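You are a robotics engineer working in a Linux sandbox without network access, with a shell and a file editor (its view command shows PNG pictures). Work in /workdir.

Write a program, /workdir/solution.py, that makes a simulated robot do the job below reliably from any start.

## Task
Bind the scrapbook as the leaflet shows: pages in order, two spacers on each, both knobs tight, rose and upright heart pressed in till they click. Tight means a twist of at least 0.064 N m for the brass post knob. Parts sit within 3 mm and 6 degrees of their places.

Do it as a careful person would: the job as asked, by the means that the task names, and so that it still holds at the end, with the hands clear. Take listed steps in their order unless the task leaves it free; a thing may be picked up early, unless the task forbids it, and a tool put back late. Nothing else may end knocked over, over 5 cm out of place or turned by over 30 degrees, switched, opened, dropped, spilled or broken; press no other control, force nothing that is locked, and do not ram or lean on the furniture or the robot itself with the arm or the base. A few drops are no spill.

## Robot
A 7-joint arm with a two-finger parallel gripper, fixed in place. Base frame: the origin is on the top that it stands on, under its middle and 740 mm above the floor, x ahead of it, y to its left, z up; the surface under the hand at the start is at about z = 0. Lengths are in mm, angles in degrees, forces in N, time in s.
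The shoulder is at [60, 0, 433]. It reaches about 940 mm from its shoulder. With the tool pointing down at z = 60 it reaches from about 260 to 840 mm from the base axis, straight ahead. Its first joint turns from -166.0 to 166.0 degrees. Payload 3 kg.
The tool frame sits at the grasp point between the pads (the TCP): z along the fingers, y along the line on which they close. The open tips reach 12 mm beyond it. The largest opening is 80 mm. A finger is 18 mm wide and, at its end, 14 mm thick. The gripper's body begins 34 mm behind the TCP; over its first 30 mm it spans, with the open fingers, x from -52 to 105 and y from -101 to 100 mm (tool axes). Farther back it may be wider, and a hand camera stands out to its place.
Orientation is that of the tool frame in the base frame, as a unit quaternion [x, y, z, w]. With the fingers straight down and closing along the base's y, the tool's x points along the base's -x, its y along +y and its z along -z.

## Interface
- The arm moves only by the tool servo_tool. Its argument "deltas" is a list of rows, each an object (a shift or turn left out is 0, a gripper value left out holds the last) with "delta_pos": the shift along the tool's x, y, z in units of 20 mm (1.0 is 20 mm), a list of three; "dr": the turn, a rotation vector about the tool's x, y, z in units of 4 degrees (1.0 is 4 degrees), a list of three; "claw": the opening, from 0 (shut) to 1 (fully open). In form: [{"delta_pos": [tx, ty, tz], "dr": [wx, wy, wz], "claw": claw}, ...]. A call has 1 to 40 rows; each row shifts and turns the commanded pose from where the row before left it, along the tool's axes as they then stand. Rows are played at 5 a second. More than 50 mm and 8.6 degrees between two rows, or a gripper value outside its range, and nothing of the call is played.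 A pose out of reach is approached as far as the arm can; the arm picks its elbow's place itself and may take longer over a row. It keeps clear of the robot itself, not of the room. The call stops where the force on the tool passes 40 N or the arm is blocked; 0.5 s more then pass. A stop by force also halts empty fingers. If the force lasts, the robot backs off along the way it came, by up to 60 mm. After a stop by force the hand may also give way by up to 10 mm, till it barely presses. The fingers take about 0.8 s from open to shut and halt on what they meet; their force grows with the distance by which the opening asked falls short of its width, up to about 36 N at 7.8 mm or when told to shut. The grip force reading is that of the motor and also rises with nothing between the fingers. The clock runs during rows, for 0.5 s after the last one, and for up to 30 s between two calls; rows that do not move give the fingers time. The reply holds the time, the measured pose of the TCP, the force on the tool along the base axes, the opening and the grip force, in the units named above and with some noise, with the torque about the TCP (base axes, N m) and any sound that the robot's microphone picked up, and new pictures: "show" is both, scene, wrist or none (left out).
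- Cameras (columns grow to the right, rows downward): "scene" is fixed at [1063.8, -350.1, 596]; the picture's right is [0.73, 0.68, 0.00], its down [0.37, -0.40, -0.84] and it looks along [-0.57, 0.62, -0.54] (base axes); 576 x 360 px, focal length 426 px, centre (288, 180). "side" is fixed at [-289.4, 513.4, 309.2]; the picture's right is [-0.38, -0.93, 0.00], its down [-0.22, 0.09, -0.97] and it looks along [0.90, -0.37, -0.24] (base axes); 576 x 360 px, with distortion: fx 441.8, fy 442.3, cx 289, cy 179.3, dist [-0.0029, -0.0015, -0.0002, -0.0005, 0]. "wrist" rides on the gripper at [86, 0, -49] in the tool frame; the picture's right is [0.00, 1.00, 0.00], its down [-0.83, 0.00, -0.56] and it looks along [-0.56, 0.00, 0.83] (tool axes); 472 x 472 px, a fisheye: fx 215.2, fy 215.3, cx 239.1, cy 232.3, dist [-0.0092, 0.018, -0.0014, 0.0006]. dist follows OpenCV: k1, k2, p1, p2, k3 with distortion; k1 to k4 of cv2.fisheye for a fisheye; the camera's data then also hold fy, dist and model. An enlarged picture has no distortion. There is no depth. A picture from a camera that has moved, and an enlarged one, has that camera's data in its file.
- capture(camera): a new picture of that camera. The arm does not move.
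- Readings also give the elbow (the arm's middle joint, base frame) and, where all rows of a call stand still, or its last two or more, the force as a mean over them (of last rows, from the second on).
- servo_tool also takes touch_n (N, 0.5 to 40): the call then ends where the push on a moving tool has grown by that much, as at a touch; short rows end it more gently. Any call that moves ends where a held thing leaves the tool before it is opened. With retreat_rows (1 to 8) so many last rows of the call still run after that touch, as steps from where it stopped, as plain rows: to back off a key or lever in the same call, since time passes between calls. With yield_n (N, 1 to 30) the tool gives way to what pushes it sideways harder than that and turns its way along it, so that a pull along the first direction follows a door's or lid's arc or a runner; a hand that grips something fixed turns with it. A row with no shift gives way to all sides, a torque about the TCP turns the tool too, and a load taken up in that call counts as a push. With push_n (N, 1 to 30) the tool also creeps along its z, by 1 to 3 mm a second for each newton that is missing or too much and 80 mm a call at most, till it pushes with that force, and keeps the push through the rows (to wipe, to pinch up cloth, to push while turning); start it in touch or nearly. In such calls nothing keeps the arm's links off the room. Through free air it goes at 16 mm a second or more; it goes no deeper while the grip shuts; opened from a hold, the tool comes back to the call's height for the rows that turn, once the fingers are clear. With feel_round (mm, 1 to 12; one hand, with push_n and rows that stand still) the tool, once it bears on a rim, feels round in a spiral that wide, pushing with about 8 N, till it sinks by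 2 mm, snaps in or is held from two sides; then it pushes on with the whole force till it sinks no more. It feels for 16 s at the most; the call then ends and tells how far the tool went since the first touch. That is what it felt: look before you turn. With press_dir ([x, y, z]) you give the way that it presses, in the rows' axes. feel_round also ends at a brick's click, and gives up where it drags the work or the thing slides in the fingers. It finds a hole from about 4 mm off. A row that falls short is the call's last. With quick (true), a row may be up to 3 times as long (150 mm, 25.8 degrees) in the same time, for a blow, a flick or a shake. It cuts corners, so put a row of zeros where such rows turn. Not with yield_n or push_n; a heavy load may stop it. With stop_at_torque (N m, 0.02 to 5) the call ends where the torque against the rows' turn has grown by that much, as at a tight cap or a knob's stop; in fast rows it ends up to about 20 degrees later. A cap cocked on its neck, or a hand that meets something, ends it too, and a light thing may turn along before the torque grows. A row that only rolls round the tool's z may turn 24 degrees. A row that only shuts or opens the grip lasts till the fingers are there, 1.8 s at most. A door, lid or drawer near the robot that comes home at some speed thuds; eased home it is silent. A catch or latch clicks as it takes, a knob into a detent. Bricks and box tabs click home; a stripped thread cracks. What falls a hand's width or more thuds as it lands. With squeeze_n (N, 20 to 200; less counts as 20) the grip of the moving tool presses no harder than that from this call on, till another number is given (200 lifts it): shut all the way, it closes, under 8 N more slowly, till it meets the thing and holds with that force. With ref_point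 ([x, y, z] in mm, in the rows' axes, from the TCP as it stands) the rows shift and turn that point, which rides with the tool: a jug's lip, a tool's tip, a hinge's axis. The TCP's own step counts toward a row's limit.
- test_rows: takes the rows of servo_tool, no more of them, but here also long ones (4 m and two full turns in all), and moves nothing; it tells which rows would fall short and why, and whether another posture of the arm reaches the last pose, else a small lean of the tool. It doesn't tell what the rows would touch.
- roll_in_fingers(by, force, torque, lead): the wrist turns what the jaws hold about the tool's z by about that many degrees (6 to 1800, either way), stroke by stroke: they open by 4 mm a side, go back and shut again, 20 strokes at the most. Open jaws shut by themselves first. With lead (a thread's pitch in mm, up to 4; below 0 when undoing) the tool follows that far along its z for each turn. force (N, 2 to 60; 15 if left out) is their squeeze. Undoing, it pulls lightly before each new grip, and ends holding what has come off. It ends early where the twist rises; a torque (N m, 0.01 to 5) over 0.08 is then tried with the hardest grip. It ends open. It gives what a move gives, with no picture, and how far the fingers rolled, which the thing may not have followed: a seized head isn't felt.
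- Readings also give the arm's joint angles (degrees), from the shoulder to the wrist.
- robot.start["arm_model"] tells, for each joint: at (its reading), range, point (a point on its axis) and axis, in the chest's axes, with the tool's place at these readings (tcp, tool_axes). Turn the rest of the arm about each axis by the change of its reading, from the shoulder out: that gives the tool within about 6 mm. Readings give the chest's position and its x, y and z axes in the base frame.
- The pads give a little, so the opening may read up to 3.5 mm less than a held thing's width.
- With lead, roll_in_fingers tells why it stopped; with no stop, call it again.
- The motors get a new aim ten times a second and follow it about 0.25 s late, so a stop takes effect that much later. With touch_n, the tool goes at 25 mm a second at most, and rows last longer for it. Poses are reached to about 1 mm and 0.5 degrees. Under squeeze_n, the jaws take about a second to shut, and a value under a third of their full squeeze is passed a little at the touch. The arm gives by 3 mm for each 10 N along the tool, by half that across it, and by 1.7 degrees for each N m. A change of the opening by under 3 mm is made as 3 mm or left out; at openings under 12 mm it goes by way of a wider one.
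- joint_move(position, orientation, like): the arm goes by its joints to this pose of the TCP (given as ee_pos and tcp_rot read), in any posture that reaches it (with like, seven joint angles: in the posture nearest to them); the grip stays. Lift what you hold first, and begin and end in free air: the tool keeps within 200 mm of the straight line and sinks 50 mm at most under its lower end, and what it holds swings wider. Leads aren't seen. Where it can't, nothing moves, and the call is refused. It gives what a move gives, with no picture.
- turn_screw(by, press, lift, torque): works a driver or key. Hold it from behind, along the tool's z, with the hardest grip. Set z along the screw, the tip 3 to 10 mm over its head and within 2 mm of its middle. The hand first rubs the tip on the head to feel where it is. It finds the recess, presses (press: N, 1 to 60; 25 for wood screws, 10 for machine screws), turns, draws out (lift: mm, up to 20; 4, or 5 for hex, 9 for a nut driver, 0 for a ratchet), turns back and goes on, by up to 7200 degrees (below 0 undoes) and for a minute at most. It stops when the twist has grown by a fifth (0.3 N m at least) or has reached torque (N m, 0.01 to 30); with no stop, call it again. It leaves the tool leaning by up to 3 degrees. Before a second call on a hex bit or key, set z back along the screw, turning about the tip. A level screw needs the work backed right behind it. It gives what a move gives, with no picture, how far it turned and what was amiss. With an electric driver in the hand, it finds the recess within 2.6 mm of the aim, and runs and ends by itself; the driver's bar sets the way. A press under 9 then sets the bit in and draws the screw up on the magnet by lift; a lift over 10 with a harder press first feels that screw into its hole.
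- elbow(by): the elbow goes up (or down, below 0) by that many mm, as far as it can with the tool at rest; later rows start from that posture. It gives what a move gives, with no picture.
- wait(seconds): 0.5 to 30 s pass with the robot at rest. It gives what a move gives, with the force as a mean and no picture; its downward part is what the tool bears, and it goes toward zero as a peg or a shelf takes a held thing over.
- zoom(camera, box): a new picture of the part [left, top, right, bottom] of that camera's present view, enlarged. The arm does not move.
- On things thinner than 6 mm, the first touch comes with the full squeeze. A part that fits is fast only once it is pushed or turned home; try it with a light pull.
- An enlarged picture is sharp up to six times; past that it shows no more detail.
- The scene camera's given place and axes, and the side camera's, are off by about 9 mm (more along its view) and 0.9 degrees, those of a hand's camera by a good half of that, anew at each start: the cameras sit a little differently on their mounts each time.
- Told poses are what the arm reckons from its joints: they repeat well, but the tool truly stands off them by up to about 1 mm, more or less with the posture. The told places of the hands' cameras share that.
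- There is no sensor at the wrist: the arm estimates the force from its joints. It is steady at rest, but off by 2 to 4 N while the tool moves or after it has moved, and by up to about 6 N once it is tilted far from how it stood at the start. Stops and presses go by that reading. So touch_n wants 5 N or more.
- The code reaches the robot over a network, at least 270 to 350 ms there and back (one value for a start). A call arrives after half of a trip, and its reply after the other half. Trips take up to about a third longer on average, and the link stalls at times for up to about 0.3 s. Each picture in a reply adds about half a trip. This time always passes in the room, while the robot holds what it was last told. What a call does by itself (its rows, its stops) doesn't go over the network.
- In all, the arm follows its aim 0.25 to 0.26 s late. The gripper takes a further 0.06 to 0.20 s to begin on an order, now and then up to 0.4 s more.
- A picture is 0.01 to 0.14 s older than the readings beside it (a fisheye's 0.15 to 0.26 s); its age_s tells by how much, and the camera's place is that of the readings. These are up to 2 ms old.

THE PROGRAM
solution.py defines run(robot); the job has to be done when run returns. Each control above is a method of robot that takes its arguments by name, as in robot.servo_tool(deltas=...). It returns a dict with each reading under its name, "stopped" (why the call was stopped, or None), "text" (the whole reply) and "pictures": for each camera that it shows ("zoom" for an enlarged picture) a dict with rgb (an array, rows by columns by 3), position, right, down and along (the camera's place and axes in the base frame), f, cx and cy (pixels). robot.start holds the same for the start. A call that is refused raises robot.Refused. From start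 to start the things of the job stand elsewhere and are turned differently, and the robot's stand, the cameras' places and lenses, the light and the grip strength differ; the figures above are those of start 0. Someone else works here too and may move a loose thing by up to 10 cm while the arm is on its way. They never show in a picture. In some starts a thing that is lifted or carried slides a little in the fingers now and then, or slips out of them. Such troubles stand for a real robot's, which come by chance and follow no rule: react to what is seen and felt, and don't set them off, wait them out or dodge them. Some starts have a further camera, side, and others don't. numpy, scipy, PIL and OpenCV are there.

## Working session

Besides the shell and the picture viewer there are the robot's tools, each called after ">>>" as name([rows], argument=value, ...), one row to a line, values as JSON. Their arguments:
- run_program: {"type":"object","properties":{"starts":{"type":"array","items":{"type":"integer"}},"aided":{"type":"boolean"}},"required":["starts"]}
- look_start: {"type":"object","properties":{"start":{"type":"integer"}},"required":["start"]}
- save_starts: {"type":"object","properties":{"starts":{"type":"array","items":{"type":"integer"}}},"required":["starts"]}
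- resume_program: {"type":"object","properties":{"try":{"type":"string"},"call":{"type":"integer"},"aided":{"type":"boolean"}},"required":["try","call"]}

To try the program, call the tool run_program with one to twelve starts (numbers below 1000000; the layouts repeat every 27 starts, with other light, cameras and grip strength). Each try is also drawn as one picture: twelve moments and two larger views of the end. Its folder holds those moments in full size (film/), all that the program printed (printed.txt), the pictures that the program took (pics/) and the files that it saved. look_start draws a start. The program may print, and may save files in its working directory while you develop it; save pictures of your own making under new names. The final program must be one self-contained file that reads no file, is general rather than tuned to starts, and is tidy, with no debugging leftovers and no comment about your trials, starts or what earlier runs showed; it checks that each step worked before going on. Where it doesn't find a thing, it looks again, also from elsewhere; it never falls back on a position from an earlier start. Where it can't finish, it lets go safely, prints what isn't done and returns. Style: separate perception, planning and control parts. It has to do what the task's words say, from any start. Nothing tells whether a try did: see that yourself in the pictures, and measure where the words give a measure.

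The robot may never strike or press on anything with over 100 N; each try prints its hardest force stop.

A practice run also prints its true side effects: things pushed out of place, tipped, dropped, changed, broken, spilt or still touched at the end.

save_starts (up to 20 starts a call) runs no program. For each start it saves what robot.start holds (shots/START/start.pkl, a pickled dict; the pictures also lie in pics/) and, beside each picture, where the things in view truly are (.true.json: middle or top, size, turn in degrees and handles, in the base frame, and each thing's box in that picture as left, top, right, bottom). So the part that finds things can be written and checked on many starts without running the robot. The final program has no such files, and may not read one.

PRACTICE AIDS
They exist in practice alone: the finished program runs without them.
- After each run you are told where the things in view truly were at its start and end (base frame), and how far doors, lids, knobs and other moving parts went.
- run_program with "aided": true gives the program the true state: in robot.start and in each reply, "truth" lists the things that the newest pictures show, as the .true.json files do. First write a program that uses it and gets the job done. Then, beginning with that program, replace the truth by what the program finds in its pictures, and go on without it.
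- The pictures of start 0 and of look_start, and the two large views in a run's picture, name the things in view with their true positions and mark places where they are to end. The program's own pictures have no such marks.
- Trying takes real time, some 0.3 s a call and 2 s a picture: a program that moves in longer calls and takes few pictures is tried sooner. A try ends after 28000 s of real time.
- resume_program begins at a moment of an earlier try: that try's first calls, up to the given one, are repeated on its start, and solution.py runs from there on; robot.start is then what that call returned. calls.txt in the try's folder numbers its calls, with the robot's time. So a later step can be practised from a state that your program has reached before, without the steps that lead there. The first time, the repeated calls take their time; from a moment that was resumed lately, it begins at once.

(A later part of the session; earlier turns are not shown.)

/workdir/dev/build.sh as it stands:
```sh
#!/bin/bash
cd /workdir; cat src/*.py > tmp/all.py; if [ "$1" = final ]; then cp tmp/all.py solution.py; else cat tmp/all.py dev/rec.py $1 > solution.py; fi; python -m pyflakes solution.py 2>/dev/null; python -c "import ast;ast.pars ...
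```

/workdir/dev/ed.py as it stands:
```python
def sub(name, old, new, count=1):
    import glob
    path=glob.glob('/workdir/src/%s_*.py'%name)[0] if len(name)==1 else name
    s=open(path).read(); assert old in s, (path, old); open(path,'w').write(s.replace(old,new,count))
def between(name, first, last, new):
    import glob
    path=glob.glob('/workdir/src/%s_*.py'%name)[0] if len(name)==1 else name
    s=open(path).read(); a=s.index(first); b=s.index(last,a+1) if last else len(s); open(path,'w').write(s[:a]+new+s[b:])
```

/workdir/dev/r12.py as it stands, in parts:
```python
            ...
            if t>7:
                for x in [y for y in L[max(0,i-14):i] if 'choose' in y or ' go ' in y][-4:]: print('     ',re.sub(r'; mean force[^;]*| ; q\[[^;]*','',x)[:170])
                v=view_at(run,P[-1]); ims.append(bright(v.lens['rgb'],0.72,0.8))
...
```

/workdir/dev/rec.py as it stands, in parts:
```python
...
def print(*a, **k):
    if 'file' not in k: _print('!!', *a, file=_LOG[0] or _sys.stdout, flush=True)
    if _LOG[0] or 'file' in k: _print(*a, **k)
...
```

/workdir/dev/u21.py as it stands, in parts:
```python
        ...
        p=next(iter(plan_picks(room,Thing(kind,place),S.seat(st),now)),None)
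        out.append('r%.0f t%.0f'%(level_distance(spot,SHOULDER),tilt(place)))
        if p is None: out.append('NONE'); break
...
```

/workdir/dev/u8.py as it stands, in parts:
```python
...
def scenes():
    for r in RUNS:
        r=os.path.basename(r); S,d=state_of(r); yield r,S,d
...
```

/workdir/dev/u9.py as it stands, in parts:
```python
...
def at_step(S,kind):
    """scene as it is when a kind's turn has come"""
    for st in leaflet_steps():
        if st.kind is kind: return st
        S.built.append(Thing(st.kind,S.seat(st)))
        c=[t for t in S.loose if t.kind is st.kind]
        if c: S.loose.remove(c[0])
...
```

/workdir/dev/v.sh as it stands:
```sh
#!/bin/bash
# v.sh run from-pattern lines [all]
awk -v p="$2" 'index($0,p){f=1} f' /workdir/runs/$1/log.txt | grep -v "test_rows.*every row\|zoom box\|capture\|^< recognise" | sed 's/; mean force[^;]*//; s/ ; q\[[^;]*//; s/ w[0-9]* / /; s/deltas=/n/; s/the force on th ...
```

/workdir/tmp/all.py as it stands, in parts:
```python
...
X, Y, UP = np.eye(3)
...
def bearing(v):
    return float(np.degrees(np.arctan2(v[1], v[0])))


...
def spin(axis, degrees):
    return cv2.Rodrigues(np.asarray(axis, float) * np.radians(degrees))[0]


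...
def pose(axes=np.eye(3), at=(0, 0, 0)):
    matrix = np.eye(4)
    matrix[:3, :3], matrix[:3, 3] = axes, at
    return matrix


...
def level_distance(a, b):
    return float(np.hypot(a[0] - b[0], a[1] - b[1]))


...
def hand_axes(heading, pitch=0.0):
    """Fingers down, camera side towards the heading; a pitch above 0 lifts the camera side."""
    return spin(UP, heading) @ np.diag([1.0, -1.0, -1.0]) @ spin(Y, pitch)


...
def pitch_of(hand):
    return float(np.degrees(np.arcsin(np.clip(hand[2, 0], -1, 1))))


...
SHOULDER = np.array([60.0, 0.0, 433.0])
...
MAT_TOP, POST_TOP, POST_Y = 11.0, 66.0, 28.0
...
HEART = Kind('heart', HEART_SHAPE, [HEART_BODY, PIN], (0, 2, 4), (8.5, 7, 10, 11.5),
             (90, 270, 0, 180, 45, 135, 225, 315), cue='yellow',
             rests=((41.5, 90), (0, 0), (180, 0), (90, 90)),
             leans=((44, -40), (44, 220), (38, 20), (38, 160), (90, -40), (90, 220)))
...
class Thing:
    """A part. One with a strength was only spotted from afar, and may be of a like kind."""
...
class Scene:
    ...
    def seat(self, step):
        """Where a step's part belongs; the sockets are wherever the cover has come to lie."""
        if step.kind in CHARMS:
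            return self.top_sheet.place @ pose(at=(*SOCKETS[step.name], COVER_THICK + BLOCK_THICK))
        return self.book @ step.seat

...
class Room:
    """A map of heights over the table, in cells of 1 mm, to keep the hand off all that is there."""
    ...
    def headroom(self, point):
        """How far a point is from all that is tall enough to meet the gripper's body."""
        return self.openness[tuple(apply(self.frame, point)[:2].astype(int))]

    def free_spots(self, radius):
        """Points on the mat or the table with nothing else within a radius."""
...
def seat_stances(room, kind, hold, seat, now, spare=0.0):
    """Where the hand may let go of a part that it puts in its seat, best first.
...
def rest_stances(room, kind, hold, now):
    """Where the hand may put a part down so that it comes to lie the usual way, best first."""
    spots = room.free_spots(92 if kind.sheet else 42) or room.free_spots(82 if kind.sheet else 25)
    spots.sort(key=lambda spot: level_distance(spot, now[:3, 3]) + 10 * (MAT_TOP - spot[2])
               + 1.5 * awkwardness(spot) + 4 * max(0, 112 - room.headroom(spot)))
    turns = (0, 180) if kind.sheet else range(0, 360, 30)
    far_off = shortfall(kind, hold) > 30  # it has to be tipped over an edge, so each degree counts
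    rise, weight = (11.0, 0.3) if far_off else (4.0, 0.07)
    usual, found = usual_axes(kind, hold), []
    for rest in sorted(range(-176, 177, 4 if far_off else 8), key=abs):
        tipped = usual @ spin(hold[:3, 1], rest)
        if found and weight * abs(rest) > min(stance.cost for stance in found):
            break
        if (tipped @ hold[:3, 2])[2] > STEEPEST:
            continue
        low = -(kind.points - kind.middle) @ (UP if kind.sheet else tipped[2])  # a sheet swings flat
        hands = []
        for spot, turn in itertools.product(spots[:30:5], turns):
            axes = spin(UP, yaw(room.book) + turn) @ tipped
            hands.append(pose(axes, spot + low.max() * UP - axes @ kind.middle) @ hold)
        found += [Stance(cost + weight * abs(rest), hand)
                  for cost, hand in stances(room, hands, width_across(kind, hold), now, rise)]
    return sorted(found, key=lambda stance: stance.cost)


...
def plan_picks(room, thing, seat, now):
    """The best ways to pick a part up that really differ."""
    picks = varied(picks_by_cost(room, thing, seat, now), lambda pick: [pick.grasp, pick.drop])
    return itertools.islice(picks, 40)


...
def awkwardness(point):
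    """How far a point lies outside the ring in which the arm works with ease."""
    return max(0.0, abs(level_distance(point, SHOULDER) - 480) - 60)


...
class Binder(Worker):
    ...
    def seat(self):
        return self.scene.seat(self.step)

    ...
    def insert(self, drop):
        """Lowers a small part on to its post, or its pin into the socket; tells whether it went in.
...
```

View /workdir/runs/024_start40/film.png

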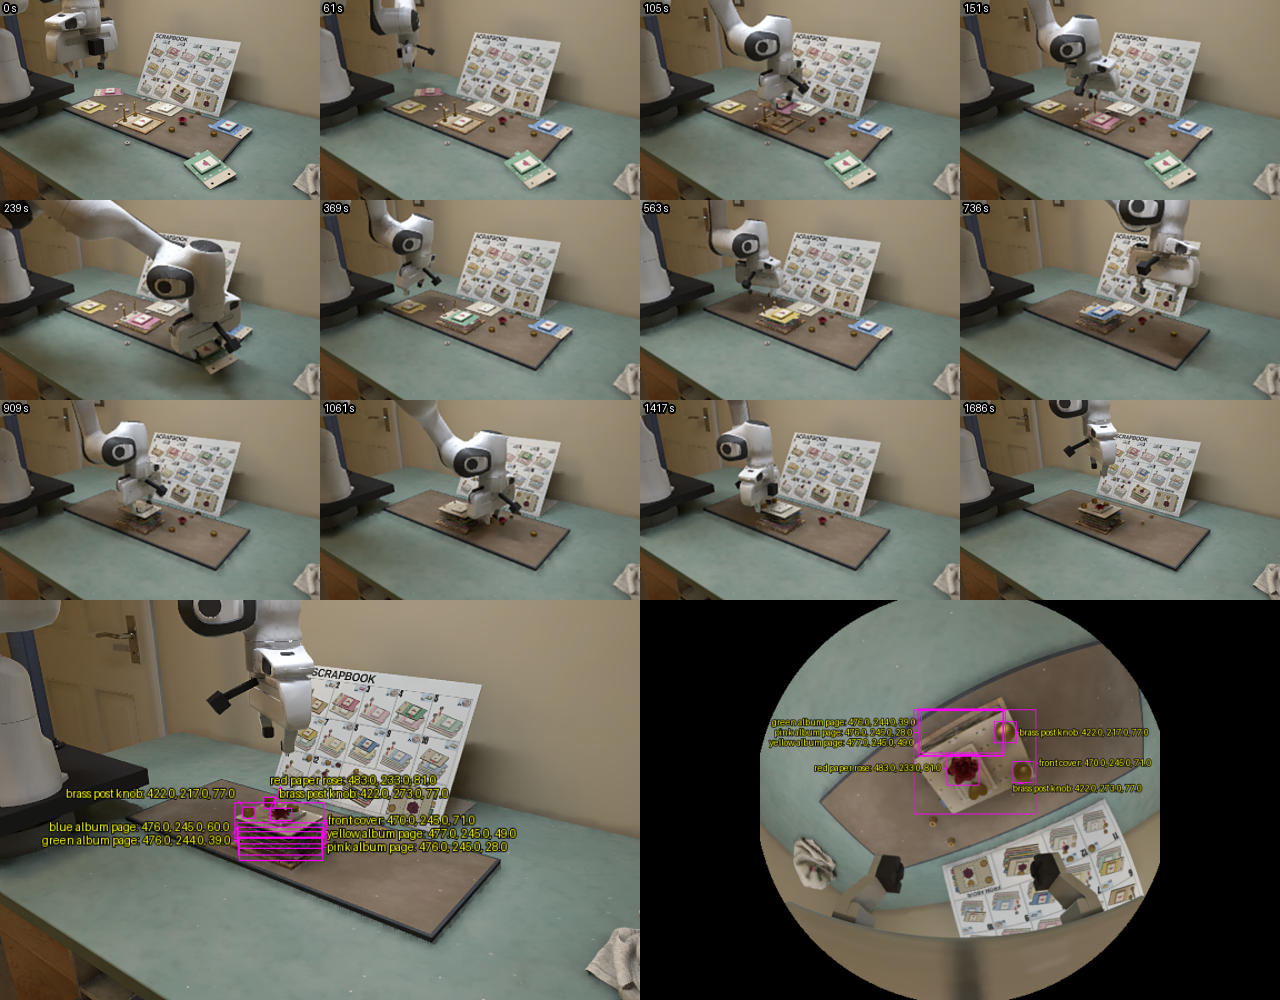

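```bash
cd /workdir/dev; cat > u22.py <<'EOF'
from u20 import *
kind=HEART
for r,S,d in list(scenes()):
    if int(r.split('start')[1]) not in (13,1,17,8): continue
    st=at_step(S,kind); S.loose=[t for t in S.loose if t.kind is not kind]; room=Room(S)
    spots=room.free_spots(42); spots.sort(key=lambda s:abs(level_distance(s,SHOULDER)-490)+ 4 * max(0, 112 - room.headroom(s))+0.2*level_distance(s,S.book[:3,3])); spot=spots[0]
    now=pose(hand_axes(bearing(S.book[:3,3])+225),S.book[:3,3]+150*UP); out=[]
    for y in range(0,360,20):
        axes=spin(UP,y)@kind.usual; place=pose(axes,spot-(kind.points@axes[2]).min()*UP)
        p=next(iter(plan_picks(room,Thing(kind,place),S.seat(st),now)),None)
        end=p.drop@np.linalg.inv(p.hold.matrix)
        out.append('%d:%s'%(y,'%.1f(%.0f,%.0f)'%(p.cost,pitch_of(p.grasp),pitch_of(p.drop)) if level_distance(end[:3,3],S.seat(st)[:3,3])<3 else 'IND'))
    print(r,np.round(spot),' '.join(out))
    print('   seat:',[(h,[p for p in (-37,-31,-25,-20,-14,-7,0,7,14,20,25,31,37) if seat_stances(room,kind,pose(hand_axes(h,p),kind.middle-hand_axes(h,p)@(0,0,8.5)),S.seat(st),now,1.0)]) for h in (90,270)])
EOF
python u22.py
```

```text
021_start1 [552. -31.  -0.] 0:1.6(28,-14) 20:1.8(28,-14) 40:2.6(22,-20) 60:2.9(-16,25) 80:3.5(-16,25) 100:3.3(-16,25) 120:2.9(-16,25) 140:2.8(-28,14) 160:2.1(42,0) 180:1.9(42,0) 200:1.7(42,0) 220:1.5(41,0) 240:1.4(42,0) 260:1.2(41,0) 280:1.1(42,0) 300:2.7(16,-25) 320:2.1(22,-20) 340:1.5(28,-14)
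   seat: [(90, [-25, -20, -14, -7, 0, 7, 14, 20, 25]), (270, [-25, -20, -14, -7, 0, 7, 14, 20, 25])]
021_start8 [427. 331.   0.] 0:1.1(42,0) 20:1.2(42,0) 40:1.4(42,0) 60:1.6(42,0) 80:1.8(42,0) 100:2.7(-16,25) 120:2.8(-16,25) 140:2.7(-16,25) 160:2.0(-16,25) 180:1.6(-22,20) 200:2.9(-4,37) 220:2.0(27,-14) 240:1.9(28,-14) 260:1.8(-22,20) 280:2.3(-16,25) 300:1.1(42,0) 320:1.1(42,0) 340:1.1(42,0)
   seat: [(90, [-25, -20, -14, -7, 0, 7, 14, 20, 25]), (270, [-25, -20, -14, -7, 0, 7, 14, 20, 25])]
021_start13 [547.  69.  -0.] 0:1.5(28,-14) 20:1.7(28,-14) 40:1.9(28,-14) 60:2.8(22,-20) 80:3.7(16,-25) 100:4.3(16,-25) 120:3.9(-16,25) 140:3.7(-22,20) 160:2.9(42,0) 180:1.9(42,0) 200:1.7(42,0) 220:1.6(41,0) 240:1.4(42,0) 260:1.2(41,0) 280:1.1(42,0) 300:0.9(42,0) 320:2.1(22,-20) 340:1.5(28,-14)
   seat: [(90, [-25, -20, -14, -7, 0, 7, 14, 20, 25]), (270, [-25, -20, -14, -7, 0, 7, 14, 20, 25])]
021_start17 [548.  17.  -0.] 0:1.6(28,-14) 20:1.8(28,-14) 40:2.0(28,-14) 60:3.3(16,-25) 80:4.0(-16,25) 100:4.0(-11,31) 120:3.4(-16,25) 140:3.2(-28,14) 160:2.5(42,0) 180:1.9(42,0) 200:1.7(42,0) 220:1.5(41,0) 240:1.4(42,0) 260:1.2(41,0) 280:1.1(42,0) 300:0.9(42,0) 320:2.1(22,-20) 340:1.5(28,-14)
   seat: [(90, [-25, -20, -14, -7, 0, 7, 14, 20, 25]), (270, [-25, -20, -14, -7, 0, 7, 14, 20, 25])]
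```

```bash
cd /workdir/dev; sed -e "s/^for r,S,d in list(scenes()):/for r,S,d in list(scenes())[:10]:/" -e "s/out.append('r%.0f t%.0f'%(level_distance(spot,SHOULDER),tilt(place)))/out.append('r%.0f t%.0f %s y%.0f roll%.0f hr%.0f'%(level_distance(spot,SHOULDER),tilt(place),np.round(apply(np.linalg.inv(S.book),spot)),yaw(place),angle(place[:3,0],UP)-90,room.headroom(spot)))/" u21.py > u21b.py; python u21b.py heart 180,0 1 | tail -2
```

```text
start12 r495 t180 [  -7. -155.  -11.] y104 roll0 hr108 (-25,50)>105 r496 t89 [ -10. -218.  -11.] y105 roll0 hr171 (-16,32)>42 r496 t45 [ -10. -218.  -11.] y105 roll-0 hr170 direct 2.5 p-20 p25 2s
start13 r565 t180 [ 81. 104.   0.] y-71 roll0 hr56 (-20,52)>108 r451 t90 [-76. 103.   0.] y-104 roll0 hr82 (-17,32)>42 r496 t45 [-33. 125.   0.] y-90 roll-0 hr82 (28,32)>42 r496 t45 [-33. 125.   0.] y-90 roll-0 hr82 (28,32)>42 r496 t45 [-33. 125.   0.] y-90 roll-0 hr82 (28,32)>42 r496 t45 [-33. 125.   0.] y-90 roll-0 hr82 (28,32)>42 r496 t45 [-33. 125.   0.] y-90 roll-0 hr82 (28,32)>42 3s
```

```bash
cd /workdir; cat > /tmp/e1.py <<'EOF'
import sys; sys.path.insert(0,'/workdir/dev')
from ed import *
sub('f','''    spots.sort(key=lambda spot: level_distance(spot, now[:3, 3]) + 10 * (MAT_TOP - spot[2])
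               + 1.5 * awkwardness(spot) + 4 * max(0, 112 - room.headroom(spot)))
''','''    spots.sort(key=lambda spot: abs(level_distance(spot, now[:3, 3]) - 110) + 10 * (MAT_TOP - spot[2])
               + 1.5 * awkwardness(spot) + 12 * max(0, 115 - room.headroom(spot)))
''')
EOF
python /tmp/e1.py; cd dev; python u21.py heart 180,0 1 & python u21.py heart 180,0 2 > /tmp/k.txt; wait; cat /tmp/k.txt
```

```text
start1 r714 t180 (-25,54)>101 r656 t90 (-17,32)>42 r580 t45 direct 2.7 p25 p-20 2s
start4 r749 t180 (-14,53)>113 r411 t89 (1,49)>42 r363 t45 direct 3.2 p25 p-20 2s
start5 r477 t180 (-25,50)>105 r571 t89 (-16,32)>42 r520 t45 direct 1.7 p-20 p25 2s
start6 r692 t180 (-20,50)>109 r462 t90 (-0,49)>42 r399 t45 direct 3.9 p-8 p37 2s
start7 r467 t180 (-20,52)>108 r330 t90 (44,-5)>42 r358 t45 direct 2.1 p25 p-20 1s
start8 r471 t180 (-25,50)>105 r540 t89 (-16,32)>42 r453 t45 direct 3.1 p-14 p31 2s
start10 r396 t180 (-25,50)>105 r339 t89 (-16,32)>42 r410 t45 direct 2.7 p25 p-20 2s
start11 r319 t180 (-25,54)>101 r340 t90 (17,50)>58 r355 t45 direct 3.3 p25 p-20 2s
start12 r495 t180 (-25,50)>105 r540 t89 (-16,32)>42 r453 t45 direct 3.1 p-14 p31 2s
start13 r565 t180 (-20,52)>108 r425 t90 (-17,32)>42 r425 t45 direct 3.3 p38 p-7 2s
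start14 r349 t180 (-7,52)>121 r355 t180 (-25,50)>105 r300 t89 (-25,22)>42 r402 t45 direct 3.4 p25 p-20 2s
start15 r380 t180 (-14,53)>113 r383 t89 (-16,32)>42 r352 t45 direct 3.4 p25 p-20 1s
start16 r411 t180 (7,54)>133 r536 t180 (-20,50)>109 r514 t90 (-17,32)>42 r536 t45 direct 2.5 p-14 p31 2s
start17 r401 t180 (-25,50)>105 r264 t89 (1,49)>42 r349 t45 direct 3.3 p25 p-20 1s
start18 r314 t180 (-14,56)>109 r356 t90 (-17,31)>42 r347 t45 direct 3.3 p25 p-20 1s
start19 r488 t180 (-25,50)>105 r388 t89 (-16,32)>42 r365 t45 direct 2.0 p45 p0 1s
start1 r580 t180 (-20,55)>105 r656 t89 (-16,32)>42 r580 t45 direct 2.7 p25 p-20 2s
start4 r405 t180 (-7,55)>117 r364 t180 (-25,50)>105 r398 t89 (1,49)>42 r363 t45 direct 3.2 p25 p-20 2s
start5 r321 t180 (-7,55)>117 r358 t180 (-25,50)>105 r342 t89 (-16,32)>42 r372 t45 direct 3.3 p25 p-20 2s
start6 r335 t180 (-25,55)>100 r367 t90 (-17,32)>42 r434 t45 direct 3.4 p25 p-20 2s
start7 r736 t180 (-25,50)>105 r534 t89 (-16,32)>42 r491 t45 direct 4.4 p-14 p31 2s
start8 r649 t180 (-25,54)>101 r690 t90 (-17,31)>42 r491 t45 direct 1.8 p-20 p25 1s
start10 r427 t180 (-25,54)>101 r386 t90 (-17,32)>42 r442 t45 direct 3.4 p25 p-20 1s
start11 r400 t180 (-25,50)>105 r533 t89 (-16,31)>42 r579 t45 direct 3.4 p-25 p20 1s
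start12 r559 t180 (-25,54)>101 r648 t90 (-17,32)>42 r557 t45 direct 1.5 p45 p0 1s
start13 r671 t180 (-25,54)>101 r415 t90 (-0,49)>42 r421 t45 direct 2.6 p38 p-7 1s
start14 r421 t180 (-14,53)>113 r298 t89 (43,-5)>42 r398 t45 direct 4.1 p8 p-37 1s
start15 r693 t180 (-25,50)>105 r517 t89 (-16,32)>42 r407 t45 direct 2.2 p45 p0 2s
start16 r364 t180 (-25,55)>100 r275 t90 (53,-37)>0 r299 t0 direct 1.2 p-0 p0 1s
start17 r637 t180 (-25,50)>105 r535 t89 (-16,31)>42 r581 t45 direct 3.4 p-25 p20 2s
start18 r329 t180 (-25,49)>105 r361 t89 (1,48)>42 r377 t45 direct 2.6 p38 p-7 2s
start19 r710 t180 (-25,50)>105 r519 t89 (-16,32)>42 r432 t45 direct 4.3 p-8 p37 1s
```

```bash
cd /workdir; dev/build.sh; python -c "import runpy; runpy.run_path('solution.py')" && echo ok
```

```text
2274 solution.py
ok
```

>>> run_program(starts=[20,21,22,64])

```text
start 20: the program ran to its end; ended at 1407 s after 783 calls; force stops 0; side effects: none; picture: runs/025_start20/film.png
truly, at the start (base frame, mm): pink album page middle [193.0, 382.0, 16.0], turned 4.0 degrees; pearl spacer middle [474.0, 122.0, 4.0], turned 168.0 degrees; pearl spacer middle [390.0, 183.0, 15.0], turned 60.0 degrees; green album page middle [784.0, 200.0, 16.0], turned 87.0 degrees; pearl spacer middle [431.0, 234.0, 15.0], turned 25.0 degrees; pearl spacer middle [414.0, 270.0, 15.0], turned 0.0 degrees; yellow album page middle [264.0, 233.0, 16.0], turned 0.0 degrees; pearl spacer middle [318.0, 351.0, 15.0], turned 103.0 degrees; pearl spacer middle [433.0, 413.0, 15.0], turned -152.0 degrees; blue album page middle [798.0, 385.0, 16.0], turned -18.0 degrees; pearl spacer middle [387.0, 409.0, 15.0], turned -52.0 degrees; pearl spacer middle [368.0, 289.0, 15.0], turned 18.0 degrees; front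 cover middle [520.0, 371.0, 17.0], turned 0.0 degrees; brass post knob middle [648.0, 205.0, 19.0], turned 0.0 degrees; brass post knob middle [622.0, 250.0, 19.0], turned 178.0 degrees; red paper rose middle [649.0, 325.0, 28.0], turned 0.0 degrees
truly, at the end (base frame, mm): pink album page middle [526.0, 245.0, 28.0], turned 0.0 degrees; pearl spacer middle [472.0, 217.0, 61.0], turned 175.0 degrees; pearl spacer middle [472.0, 216.0, 29.0], turned 58.0 degrees; green album page middle [526.0, 244.0, 39.0], turned 0.0 degrees; pearl spacer middle [472.0, 272.0, 40.0], turned 23.0 degrees; pearl spacer middle [472.0, 273.0, 61.0], turned -6.0 degrees; yellow album page middle [526.0, 244.0, 49.0], turned 0.0 degrees; pearl spacer middle [472.0, 217.0, 50.0], turned 75.0 degrees; pearl spacer middle [472.0, 217.0, 40.0], turned -166.0 degrees; blue album page middle [526.0, 244.0, 60.0], turned 0.0 degrees; pearl spacer middle [472.0, 272.0, 29.0], turned -70.0 degrees; pearl spacer middle [472.0, 272.0, 50.0], turned 15.0 degrees; front cover middle [519.0, 245.0, 71.0], turned 0.0 degrees; brass post knob middle [472.0, 217.0, 77.0], turned -9.0 degrees; brass post knob middle [472.0, 273.0, 77.0], turned -173.0 degrees; red paper rose middle [532.0, 233.0, 81.0], turned 17.0 degrees
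blue page: stopped in row 4: the held thing left the tool; the commanded pose is now the measured one
The scrapbook is bound.

start 21: the program ran to its end; ended at 1550 s after 839 calls; force stops 0; side effects: none; picture: runs/025_start21/film.png
truly, at the start (base frame, mm): pink album page middle [243.0, 222.0, 16.0], turned -98.0 degrees; pearl spacer middle [356.0, -119.0, 4.0], turned -94.0 degrees; pearl spacer middle [446.0, 13.0, 15.0], turned -54.0 degrees; green album page middle [799.0, 108.0, 16.0], turned -2.0 degrees; pearl spacer middle [324.0, 288.0, 4.0], turned -61.0 degrees; pearl spacer middle [387.0, 279.0, 15.0], turned -15.0 degrees; yellow album page middle [264.0, 83.0, 16.0], turned 0.0 degrees; pearl spacer middle [387.0, 106.0, 15.0], turned -76.0 degrees; pearl spacer middle [608.0, 219.0, 15.0], turned -54.0 degrees; blue album page middle [842.0, 251.0, 16.0], turned -158.0 degrees; pearl spacer middle [425.0, 96.0, 15.0], turned 25.0 degrees; pearl spacer middle [414.0, 220.0, 15.0], turned 0.0 degrees; front cover middle [520.0, 221.0, 17.0], turned 0.0 degrees; brass post knob middle [648.0, 55.0, 19.0], turned 0.0 degrees; brass post knob middle [648.0, 110.0, 19.0], turned 0.0 degrees; red paper rose middle [667.0, 171.0, 22.0], turned -124.0 degrees
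truly, at the end (base frame, mm): pink album page middle [527.0, 94.0, 28.0], turned 0.0 degrees; pearl spacer middle [472.0, 66.0, 50.0], turned -83.0 degrees; pearl spacer middle [472.0, 122.0, 29.0], turned -36.0 degrees; green album page middle [526.0, 94.0, 39.0], turned 0.0 degrees; pearl spacer middle [472.0, 66.0, 61.0], turned -103.0 degrees; pearl spacer middle [473.0, 122.0, 61.0], turned -34.0 degrees; yellow album page middle [527.0, 94.0, 49.0], turned 0.0 degrees; pearl spacer middle [472.0, 122.0, 50.0], turned -73.0 degrees; pearl spacer middle [472.0, 66.0, 40.0], turned -67.0 degrees; blue album page middle [527.0, 94.0, 60.0], turned 0.0 degrees; pearl spacer middle [472.0, 66.0, 29.0], turned 7.0 degrees; pearl spacer middle [472.0, 122.0, 40.0], turned -14.0 degrees; front cover middle [520.0, 93.0, 71.0], turned -1.0 degrees; brass post knob middle [472.0, 122.0, 77.0], turned 35.0 degrees; brass post knob middle [472.0, 66.0, 77.0], turned 51.0 degrees; red paper rose middle [531.0, 81.0, 81.0], turned -166.0 degrees
upper spacer on the blue page: no spacer was found
lower knob: the knob is not where it was
The scrapbook is bound.

start 22: the program ran to its end; ended at 1480 s after 809 calls; force stops 0; side effects: none; picture: runs/025_start22/film.png
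truly, at the start (base frame, mm): pink album page middle [311.0, -214.0, 16.0], turned -90.0 degrees; pearl spacer middle [53.0, -358.0, 4.0], turned 70.0 degrees; pearl spacer middle [122.0, -536.0, 15.0], turned -113.0 degrees; green album page middle [174.0, -811.0, 16.0], turned -158.0 degrees; pearl spacer middle [311.0, -557.0, 15.0], turned 43.0 degrees; pearl spacer middle [334.0, -376.0, 15.0], turned -49.0 degrees; yellow album page middle [183.0, -214.0, 16.0], turned -90.0 degrees; pearl spacer middle [389.0, -368.0, 7.0], turned -91.0 degrees; pearl spacer middle [237.0, -381.0, 15.0], turned 89.0 degrees; blue album page middle [333.0, -735.0, 16.0], turned 70.0 degrees; pearl spacer middle [342.0, -339.0, 15.0], turned 122.0 degrees; pearl spacer middle [379.0, -263.0, 15.0], turned -112.0 degrees; front cover middle [321.0, -470.0, 17.0], turned -90.0 degrees; brass post knob middle [155.0, -598.0, 19.0], turned -90.0 degrees; brass post knob middle [193.0, -571.0, 19.0], turned 17.0 degrees; red paper rose middle [276.0, -598.0, 28.0], turned -90.0 degrees
truly, at the end (base frame, mm): pink album page middle [194.0, -476.0, 28.0], turned -90.0 degrees; pearl spacer middle [223.0, -423.0, 61.0], turned 86.0 degrees; pearl spacer middle [167.0, -422.0, 29.0], turned -108.0 degrees; green album page middle [195.0, -476.0, 39.0], turned -90.0 degrees; pearl spacer middle [167.0, -422.0, 40.0], turned 32.0 degrees; pearl spacer middle [223.0, -423.0, 50.0], turned -66.0 degrees; yellow album page middle [194.0, -476.0, 49.0], turned -91.0 degrees; pearl spacer middle [167.0, -422.0, 61.0], turned -171.0 degrees; pearl spacer middle [223.0, -423.0, 40.0], turned 87.0 degrees; blue album page middle [194.0, -476.0, 60.0], turned -91.0 degrees; pearl spacer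 middle [167.0, -422.0, 50.0], turned 91.0 degrees; pearl spacer middle [223.0, -423.0, 29.0], turned -154.0 degrees; front cover middle [194.0, -470.0, 71.0], turned -91.0 degrees; brass post knob middle [223.0, -422.0, 77.0], turned -109.0 degrees; brass post knob middle [167.0, -422.0, 77.0], turned 45.0 degrees; red paper rose middle [182.0, -483.0, 81.0], turned -132.0 degrees
lower spacer on the pink page: the spacer is not where it was
The scrapbook is bound.

start 64: the program ran to its end; ended at 1460 s after 825 calls; force stops 0; side effects: none; picture: runs/025_start64/film.png
truly, at the start (base frame, mm): pink album page middle [255.0, 372.0, 16.0], turned 174.0 degrees; pearl spacer middle [454.0, 41.0, 4.0], turned -144.0 degrees; pearl spacer middle [626.0, 59.0, 4.0], turned 31.0 degrees; green album page middle [877.0, 120.0, 16.0], turned -87.0 degrees; pearl spacer middle [418.0, 220.0, 15.0], turned 0.0 degrees; pearl spacer middle [350.0, 355.0, 15.0], turned 99.0 degrees; yellow album page middle [314.0, 183.0, 16.0], turned 0.0 degrees; pearl spacer middle [466.0, 314.0, 15.0], turned 82.0 degrees; pearl spacer middle [378.0, 317.0, 15.0], turned -102.0 degrees; blue album page middle [823.0, 323.0, 16.0], turned -138.0 degrees; pearl spacer middle [297.0, 282.0, 15.0], turned -10.0 degrees; pearl spacer middle [665.0, 390.0, 7.0], turned -174.0 degrees; front cover middle [570.0, 321.0, 17.0], turned 0.0 degrees; brass post knob middle [698.0, 155.0, 19.0], turned 0.0 degrees; brass post knob middle [698.0, 210.0, 19.0], turned 0.0 degrees; red paper rose middle [699.0, 275.0, 28.0], turned 0.0 degrees
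truly, at the end (base frame, mm): pink album page middle [576.0, 194.0, 28.0], turned 0.0 degrees; pearl spacer middle [523.0, 223.0, 61.0], turned -123.0 degrees; pearl spacer middle [523.0, 166.0, 50.0], turned 50.0 degrees; green album page middle [577.0, 195.0, 39.0], turned 0.0 degrees; pearl spacer middle [523.0, 166.0, 29.0], turned -15.0 degrees; pearl spacer middle [523.0, 166.0, 40.0], turned 75.0 degrees; yellow album page middle [577.0, 195.0, 49.0], turned 0.0 degrees; pearl spacer middle [523.0, 222.0, 40.0], turned 69.0 degrees; pearl spacer middle [523.0, 222.0, 29.0], turned -127.0 degrees; blue album page middle [577.0, 194.0, 60.0], turned 0.0 degrees; pearl spacer middle [523.0, 222.0, 50.0], turned -34.0 degrees; pearl spacer middle [523.0, 166.0, 61.0], turned -161.0 degrees; front cover middle [571.0, 194.0, 71.0], turned 0.0 degrees; brass post knob middle [523.0, 222.0, 77.0], turned -7.0 degrees; brass post knob middle [523.0, 166.0, 77.0], turned 12.0 degrees; red paper rose middle [584.0, 182.0, 81.0], turned -45.0 degrees
The scrapbook is bound.
```

```bash
cd /workdir; ls runs/025_start20/film | tail -5; python - <<'EOF'
import cv2, numpy as np
ims=[]
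for s in (20,21,22,64):
    im=cv2.imread('/workdir/runs/025_start%d/film.png'%s)[600:1000]
    ims.append(np.hstack([cv2.resize(im[80:330,120:440],None,fx=1.3,fy=1.3), cv2.resize(im[30:280,820:1100],None,fx=1.3,fy=1.3,interpolation=cv2.INTER_CUBIC)]))
cv2.imwrite('/workdir/tmp/a.png',np.vstack([np.hstack(ims[:2]),np.hstack(ims[2:])]))
EOF
for s in 20 21 22 64; do echo "== $s"; grep -h "^!!\|^> put_down\|^> drag\|^> unwind\|MAKESHIFT\|^< insert False\|^< thread False\|heard\|REFUSED\|^> straddle\|rose to the torque" runs/025_start$s/log.txt | sed 's/ ; q\[[^;]*//; s/; mean force[^;]*//' | cut -c1-60,130-260; done
```

```text
07_655s.png
08_809s.png
09_992s.png
10_1251s.png
11_1407s.png
== 20
< insert False depth 0.8 left 30.0 
> drag 
!! blue page: stopped in row 4: the held thing left the tool
> put_down 
  #603 w1949 roll_in_fingers by=1800 force=15 torque=0.14 leingers rolled: 108.0 ; strokes: 3 ; stopped: the twist at the wrist rose to the torque asked for
  #637 w2551 roll_in_fingers by=1800 force=15 torque=0.14 leingers rolled: 64.0 ; strokes: 3 ; stopped: the twist at the wrist rose to the torque asked for
> put_down 
  #720 w2749 go deltas=8 push_n=12 press_dir=[0.0, -0.0, 1.0snap
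  #774 w2861 go deltas=13 touch_n=5 t1395.3 ; [532.0, 232.3, the force on the tool changed by as much as was asked; the commanded pose now lies on the row's line, as far along as the tool got
!! The scrapbook is bound.
== 21
> drag 
< thread False depth 12.4 left 47.5 
< insert False depth -0.1 left 30.9 
< thread False depth 19.8 left 3.3 
!! upper spacer on the blue page: no spacer was found
  #640 w2030 roll_in_fingers by=1800 force=15 torque=0.14 lengers rolled: 232.0 ; strokes: 4 ; stopped: the twist at the wrist rose to the torque asked for
!! lower knob: the knob is not where it was
  #718 w2792 roll_in_fingers by=1800 force=15 torque=0.14 leingers rolled: 256.0 ; strokes: 4 ; stopped: the twist at the wrist rose to the torque asked for
  #774 w2959 go deltas=8 push_n=17 press_dir=[-0.0, -0.0, 1.: snap
  #830 w3068 go deltas=8 push_n=10 press_dir=[-0.0, 0.0, 1.0nap
!! The scrapbook is bound.
== 22
!! lower spacer on the pink page: the spacer is not where it
> drag 
> put_down 
  #630 w2010 roll_in_fingers by=1800 force=15 torque=0.14 lefingers rolled: 64.0 ; strokes: 3 ; stopped: the twist at the wrist rose to the torque asked for
> put_down 
  #687 w2715 roll_in_fingers by=1800 force=15 torque=0.14 leingers rolled: 62.0 ; strokes: 2 ; stopped: the twist at the wrist rose to the torque asked for
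< insert False depth -0.4 left 4.6 
  #746 w2862 go deltas=8 push_n=12 press_dir=[-0.0, 0.01, 1. snap
  #800 w2995 go deltas=13 touch_n=5 t1467.4 ; [181.7, -480.9: the force on the tool changed by as much as was asked; the commanded pose now lies on the row's line, as far along as the tool go
!! The scrapbook is bound.
== 64
> drag 
< insert False depth -0.5 left 20.9 
> put_down 
  #584 w1867 roll_in_fingers by=1800 force=15 torque=0.14 lengers rolled: 64.0 ; strokes: 3 ; stopped: the twist at the wrist rose to the torque asked for
  #621 w2546 roll_in_fingers by=1800 force=15 torque=0.14 lengers rolled: 64.0 ; strokes: 3 ; stopped: the twist at the wrist rose to the torque asked for
< choose_pick MAKESHIFT cost 8.1 w21 part at [-4.86, 1.51, 9p [364.3, 203.1, 28.3] h-79 p-34 tw266 (9.1s)
> put_down 
> put_down 
> put_down 
  #763 w2933 go deltas=8 push_n=17 press_dir=[0.0, 0.0, 1.0]snap
  #816 w3050 go deltas=8 push_n=10 press_dir=[-0.0, 0.0, 1.0 snap
!! The scrapbook is bound.
```

View /workdir/tmp/a.png

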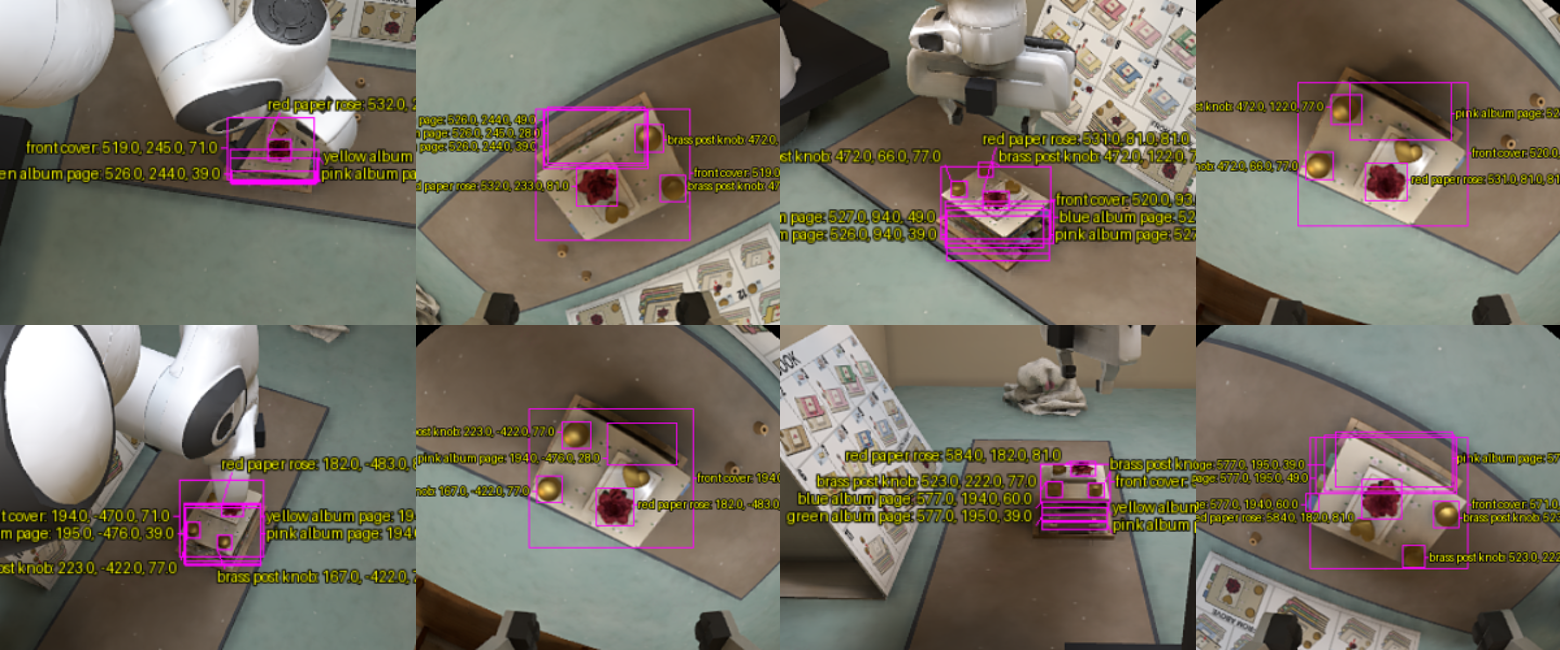

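```bash
cd /workdir; W=260 dev/v.sh 025_start20 "======== upper knob" 75 all | grep -v "^  #[0-9]* go [^;]*;[^;]*;[^;]*; w[0-9. ]*$" | head -50; grep -h "roll_in_fingers" runs/01[4-8]_*/log.txt | sed 's/ ; q\[[^;]*//; s/; mean force[^;]*//' | cut -c1-250 | head -24
```

```text
> do ======== upper knob (call 557)
< is_there True knob [622.4, 250.5, 18.9] t0.0 y-151.8 [0.8, 0.87] 
< choose_pick cost 1.8 [2.76, -0.0, 6.01] [-7.0, -0.0] grasp [620.4, 250.5, 25.2] h-2 p-7 tw335 drop [310.6, 348.1, 25.1] h30 p-7 tw337 (1.6s)
< measure_hold [2.29, 0.15, 5.86] [-7.2, -0.3] 0.77 (expected [2.28, -0.0, 6.01] [-6.8, 0.1]) turn 0.9 
> put_down 
  #576 go n9 touch_n=6 t832.0 ; [311.6, 348.3, 27.9] ; F[0.8, -0.4, 0.6] ; w20.7; stopped in row 8: TOUCH
< is_there True knob [312.9, 349.3, 18.9] t0.0 y-82.8 [0.87, 0.87] 
< choose_pick cost 0.0 [0.0, -0.0, 6.0] [0.0, -0.0] grasp [312.9, 349.3, 24.9] h-8 p0 tw298 drop [472.5, 273.3, 82.4] h-30 p0 tw297 
< measure_hold [-0.28, 0.05, 5.81] [-1.0, -0.1] 0.81 (expected [-0.21, 0.01, 5.8] [0.1, -0.2]) turn 1.1 
< measure_hold [-0.34, 0.06, 5.79] [-0.7, -0.3] 0.82 (expected [-0.28, 0.05, 5.81] [-1.0, -0.1]) turn 0.3 
> insert [472.9, 273.2, 82.2] h-30 p-1 tw297
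  #600 go n11 touch_n=6 t867.8 ; [472.4, 272.1, 88.9] ; F[-0.4, 1.7, 0.8] ; w20.6; stopped in row 6: TOUCH
< insert True depth 1.7 left 6.7 
  #601 roll_in_fingers by=1800 force=15 torque=0.14 lead=1.0 t932.0 ; [472.6, 272.5, 86.2] ; F[-0.4, -0.4, -1.0] ; w32.7; fingers rolled: 1160.0 ; strokes: 7
  #602 roll_in_fingers by=1800 force=15 torque=0.14 lead=1.0 t992.0 ; [472.4, 272.7, 84.0] ; F[-0.5, -0.3, 0.1] ; w32.7; fingers rolled: 900.0 ; strokes: 6
  #603 roll_in_fingers by=1800 force=15 torque=0.14 lead=1.0 t1016.8 ; [471.5, 272.4, 83.1] ; F[-1.2, -0.1, 0.5] ; w32.9; fingers rolled: 108.0 ; strokes: 3 ; stopped: the twist at the wrist rose to the torque asked for
< find_on_seat [-0.0, -0.4, 0.7] t0.4 y0.9 0.88 
> do ======== lower knob (call 607)
< is_there True knob [648.5, 205.5, 18.9] t0.0 y85.0 [0.78, 0.85] 
< choose_pick cost 1.1 [0.0, -0.0, 6.0] [0.0, -0.0] grasp [648.5, 205.5, 24.9] h-5 p-0 tw336 drop [472.5, 217.3, 82.4] h-15 p0 tw317 
< measure_hold [-0.14, 0.07, 5.85] [-0.9, 0.2] 0.75 (expected [-0.12, 0.01, 5.98] [-0.0, -0.1]) turn 0.9 
< measure_hold [-0.21, 0.05, 5.92] [-0.8, 0.2] 0.80 (expected [-0.14, 0.07, 5.85] [-0.9, 0.2]) turn 0.5 
> insert [472.8, 217.3, 82.3] h-14 p-1 tw318
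  #634 go n11 touch_n=6 t1065.0 ; [472.4, 216.3, 89.0] ; F[-0.9, -0.6, 0.0] ; w20.8; stopped in row 8: TOUCH
< insert True depth 1.9 left 6.5 
  #635 roll_in_fingers by=1800 force=15 torque=0.14 lead=1.0 t1128.0 ; [471.5, 216.1, 86.4] ; F[-0.5, -0.6, -1.1] ; w32.7; fingers rolled: 1180.0 ; strokes: 7
  #636 roll_in_fingers by=1800 force=15 torque=0.14 lead=1.0 t1188.1 ; [472.2, 216.6, 83.5] ; F[-0.7, -0.1, -0.9] ; w32.7; fingers rolled: 900.0 ; strokes: 6
  #637 roll_in_fingers by=1800 force=15 torque=0.14 lead=1.0 t1211.0 ; [472.4, 216.2, 83.1] ; F[-0.7, 0.1, -1.6] ; w33.1; fingers rolled: 64.0 ; strokes: 3 ; stopped: the twist at the wrist rose to the torque asked for
< find_on_seat [-0.2, -0.2, 0.6] t0.3 y-1.8 0.87 
> do ======== heart (call 641)
< sight_cover [-0.6, -0.5, 53.7] t0.0 y-0.2 0.71 
< is_there True heart [679.8, 410.9, 17.4] t41.4 y-3.5 [0.78, 0.83] 
< choose_pick cost 4.3 [4.27, -0.0, 9.84] [-46.0, -0.0] grasp [680.0, 414.4, 27.5] h-93 p-5 tw234 drop [290.8, 370.1, 27.5] h-60 p-5 tw244 
  #583 w1449 roll_in_fingers by=1800 force=15 torque=0.1 lead=1.0 t902.0 ; [422.6, 223.5, 86.5] ; F[-1.3, -0.8, -0.2] ; w33.8; fingers rolled: 1180.0 ; strokes: 7
  #584 w1605 roll_in_fingers by=1800 force=15 torque=0.1 lead=1.0 t961.9 ; [421.4, 222.2, 83.7] ; F[0.5, 0.6, -0.2] ; w32.7; fingers rolled: 900.0 ; strokes: 6
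  #585 w1666 roll_in_fingers by=1800 force=15 torque=0.1 lead=1.0 t986.6 ; [420.6, 223.4, 82.9] ; F[-0.5, -1.0, -0.2] ; w32.7; fingers rolled: 108.0 ; strokes: 3 ; stopped: the twist at the wrist rose to the torque asked for
  #642 w1911 roll_in_fingers by=1800 force=15 torque=0.1 lead=1.0 t1133.6 ; [422.4, 166.9, 87.0] ; F[0.7, 0.7, 0.1] ; w33.8; fingers rolled: 1020.0 ; strokes: 7
  #643 w2045 roll_in_fingers by=1800 force=15 torque=0.1 lead=1.0 t1193.6 ; [421.9, 167.2, 84.9] ; F[1.7, -0.3, 0.3] ; w32.7; fingers rolled: 910.0 ; strokes: 6
  #644 w2121 roll_in_fingers by=1800 force=15 torque=0.1 lead=1.0 t1227.1 ; [421.6, 166.5, 84.2] ; F[0.6, 0.9, 0.3] ; w33.2; fingers rolled: 209.0 ; strokes: 4 ; stopped: the twist at the wrist rose to the torque asked for
  #1013 w1993 roll_in_fingers by=1800 force=15 torque=0.1 lead=1.0 t1488.4 ; [566.7, 179.4, 85.5] ; F[-0.3, 0.2, 0.0] ; w33.2; fingers rolled: 1100.0 ; strokes: 7
  #1014 w2135 roll_in_fingers by=1800 force=15 torque=0.1 lead=1.0 t1548.5 ; [566.5, 179.6, 82.7] ; F[-2.5, 0.3, -0.6] ; w33.9; fingers rolled: 900.0 ; strokes: 6
  #1015 w2199 roll_in_fingers by=1800 force=15 torque=0.1 lead=1.0 t1572.6 ; [567.1, 179.1, 82.1] ; F[-0.7, -2.5, 1.2] ; w33.2; fingers rolled: 129.0 ; strokes: 3 ; stopped: the twist at the wrist rose to the torque asked for
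  #1354 w3066 roll_in_fingers by=1800 force=15 torque=0.1 lead=1.0 t2134.4 ; [526.8, 219.0, 88.0] ; F[-1.4, -1.2, -1.2] ; w32.5; fingers rolled: 1080.0 ; strokes: 7
  #1355 w3290 roll_in_fingers by=1800 force=15 torque=0.1 lead=1.0 t2194.1 ; [526.7, 219.2, 84.7] ; F[-0.1, -0.1, 0.3] ; w32.5; fingers rolled: 890.0 ; strokes: 6
  #1356 w3405 roll_in_fingers by=1800 force=15 torque=0.1 lead=1.0 t2226.8 ; [526.6, 218.7, 83.3] ; F[0.2, -3.2, -0.8] ; w32.5; fingers rolled: 184.0 ; strokes: 4 ; stopped: the twist at the wrist rose to the torque asked for
  #493 w1346 roll_in_fingers by=200 force=15 torque=0.1 lead=1.0 t2056.7 ; [422.0, 166.6, 81.7] ; F[0.5, 0.0, -0.9] ; w33.5; fingers rolled: 1.0 ; strokes: 2 ; stopped: the twist at the wrist rose to the torque asked for
  #494 w1378 roll_in_fingers by=200 force=15 torque=0.15 lead=1.0 t2070.2 ; [421.8, 166.9, 81.5] ; F[1.7, -1.8, 0.0] ; w34.0; fingers rolled: 22.0 ; strokes: 2 ; stopped: the twist at the wrist rose to the torque asked for
  #495 w1410 roll_in_fingers by=200 force=15 torque=0.2 lead=1.0 t2084.2 ; [421.2, 166.5, 81.4] ; F[0.9, 0.6, -0.3] ; w32.7; fingers rolled: 29.0 ; strokes: 2 ; stopped: the twist at the wrist rose to the torque asked for
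  #496 w1479 roll_in_fingers by=200 force=15 torque=0.3 lead=1.0 t2104.7 ; [420.8, 166.9, 81.4] ; F[1.0, -0.8, -0.7] ; w33.5; fingers rolled: 200.0 ; strokes: 3
  #497 w1547 roll_in_fingers by=200 force=15 torque=0.45 lead=1.0 t2123.9 ; [421.0, 166.6, 81.6] ; F[0.7, -0.4, -1.1] ; w34.0; fingers rolled: 200.0 ; strokes: 3
  #543 w1505 roll_in_fingers by=1800 force=15 torque=0.14 lead=1.0 t801.6 ; [567.2, 180.1, 87.6] ; F[0.3, -0.8, 0.0] ; w32.7; fingers rolled: 1080.0 ; strokes: 7
  #544 w1793 roll_in_fingers by=1800 force=15 torque=0.14 lead=1.0 t880.3 ; [566.9, 178.4, 84.1] ; F[1.6, -1.3, 0.4] ; w32.8; fingers rolled: 1053.0 ; strokes: 8 ; stopped: the twist at the wrist rose to the torque asked for
  #576 w2102 roll_in_fingers by=1800 force=15 torque=0.14 lead=1.0 t992.3 ; [526.9, 219.3, 90.9] ; F[0.3, -0.9, -2.1] ; w32.5; fingers rolled: 1120.0 ; strokes: 7
  #577 w2289 roll_in_fingers by=1800 force=15 torque=0.14 lead=1.0 t1052.2 ; [526.9, 219.4, 88.1] ; F[0.6, -0.2, 1.4] ; w32.5; fingers rolled: 900.0 ; strokes: 6
  #578 w2374 roll_in_fingers by=1800 force=15 torque=0.14 lead=1.0 t1077.5 ; [527.4, 219.4, 87.8] ; F[0.8, 0.3, -0.7] ; w32.6; fingers rolled: 156.0 ; strokes: 3 ; stopped: the twist at the wrist rose to the torque asked for
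  #576 w1646 roll_in_fingers by=1800 force=15 torque=0.14 lead=1.0 t905.0 ; [521.4, 122.4, 88.9] ; F[-2.5, 0.2, -0.3] ; w33.3; fingers rolled: 1050.0 ; strokes: 7
  #577 w1855 roll_in_fingers by=1800 force=15 torque=0.14 lead=1.0 t965.3 ; [522.8, 122.5, 87.3] ; F[-1.8, 0.4, -1.1] ; w33.9; fingers rolled: 890.0 ; strokes: 6
```

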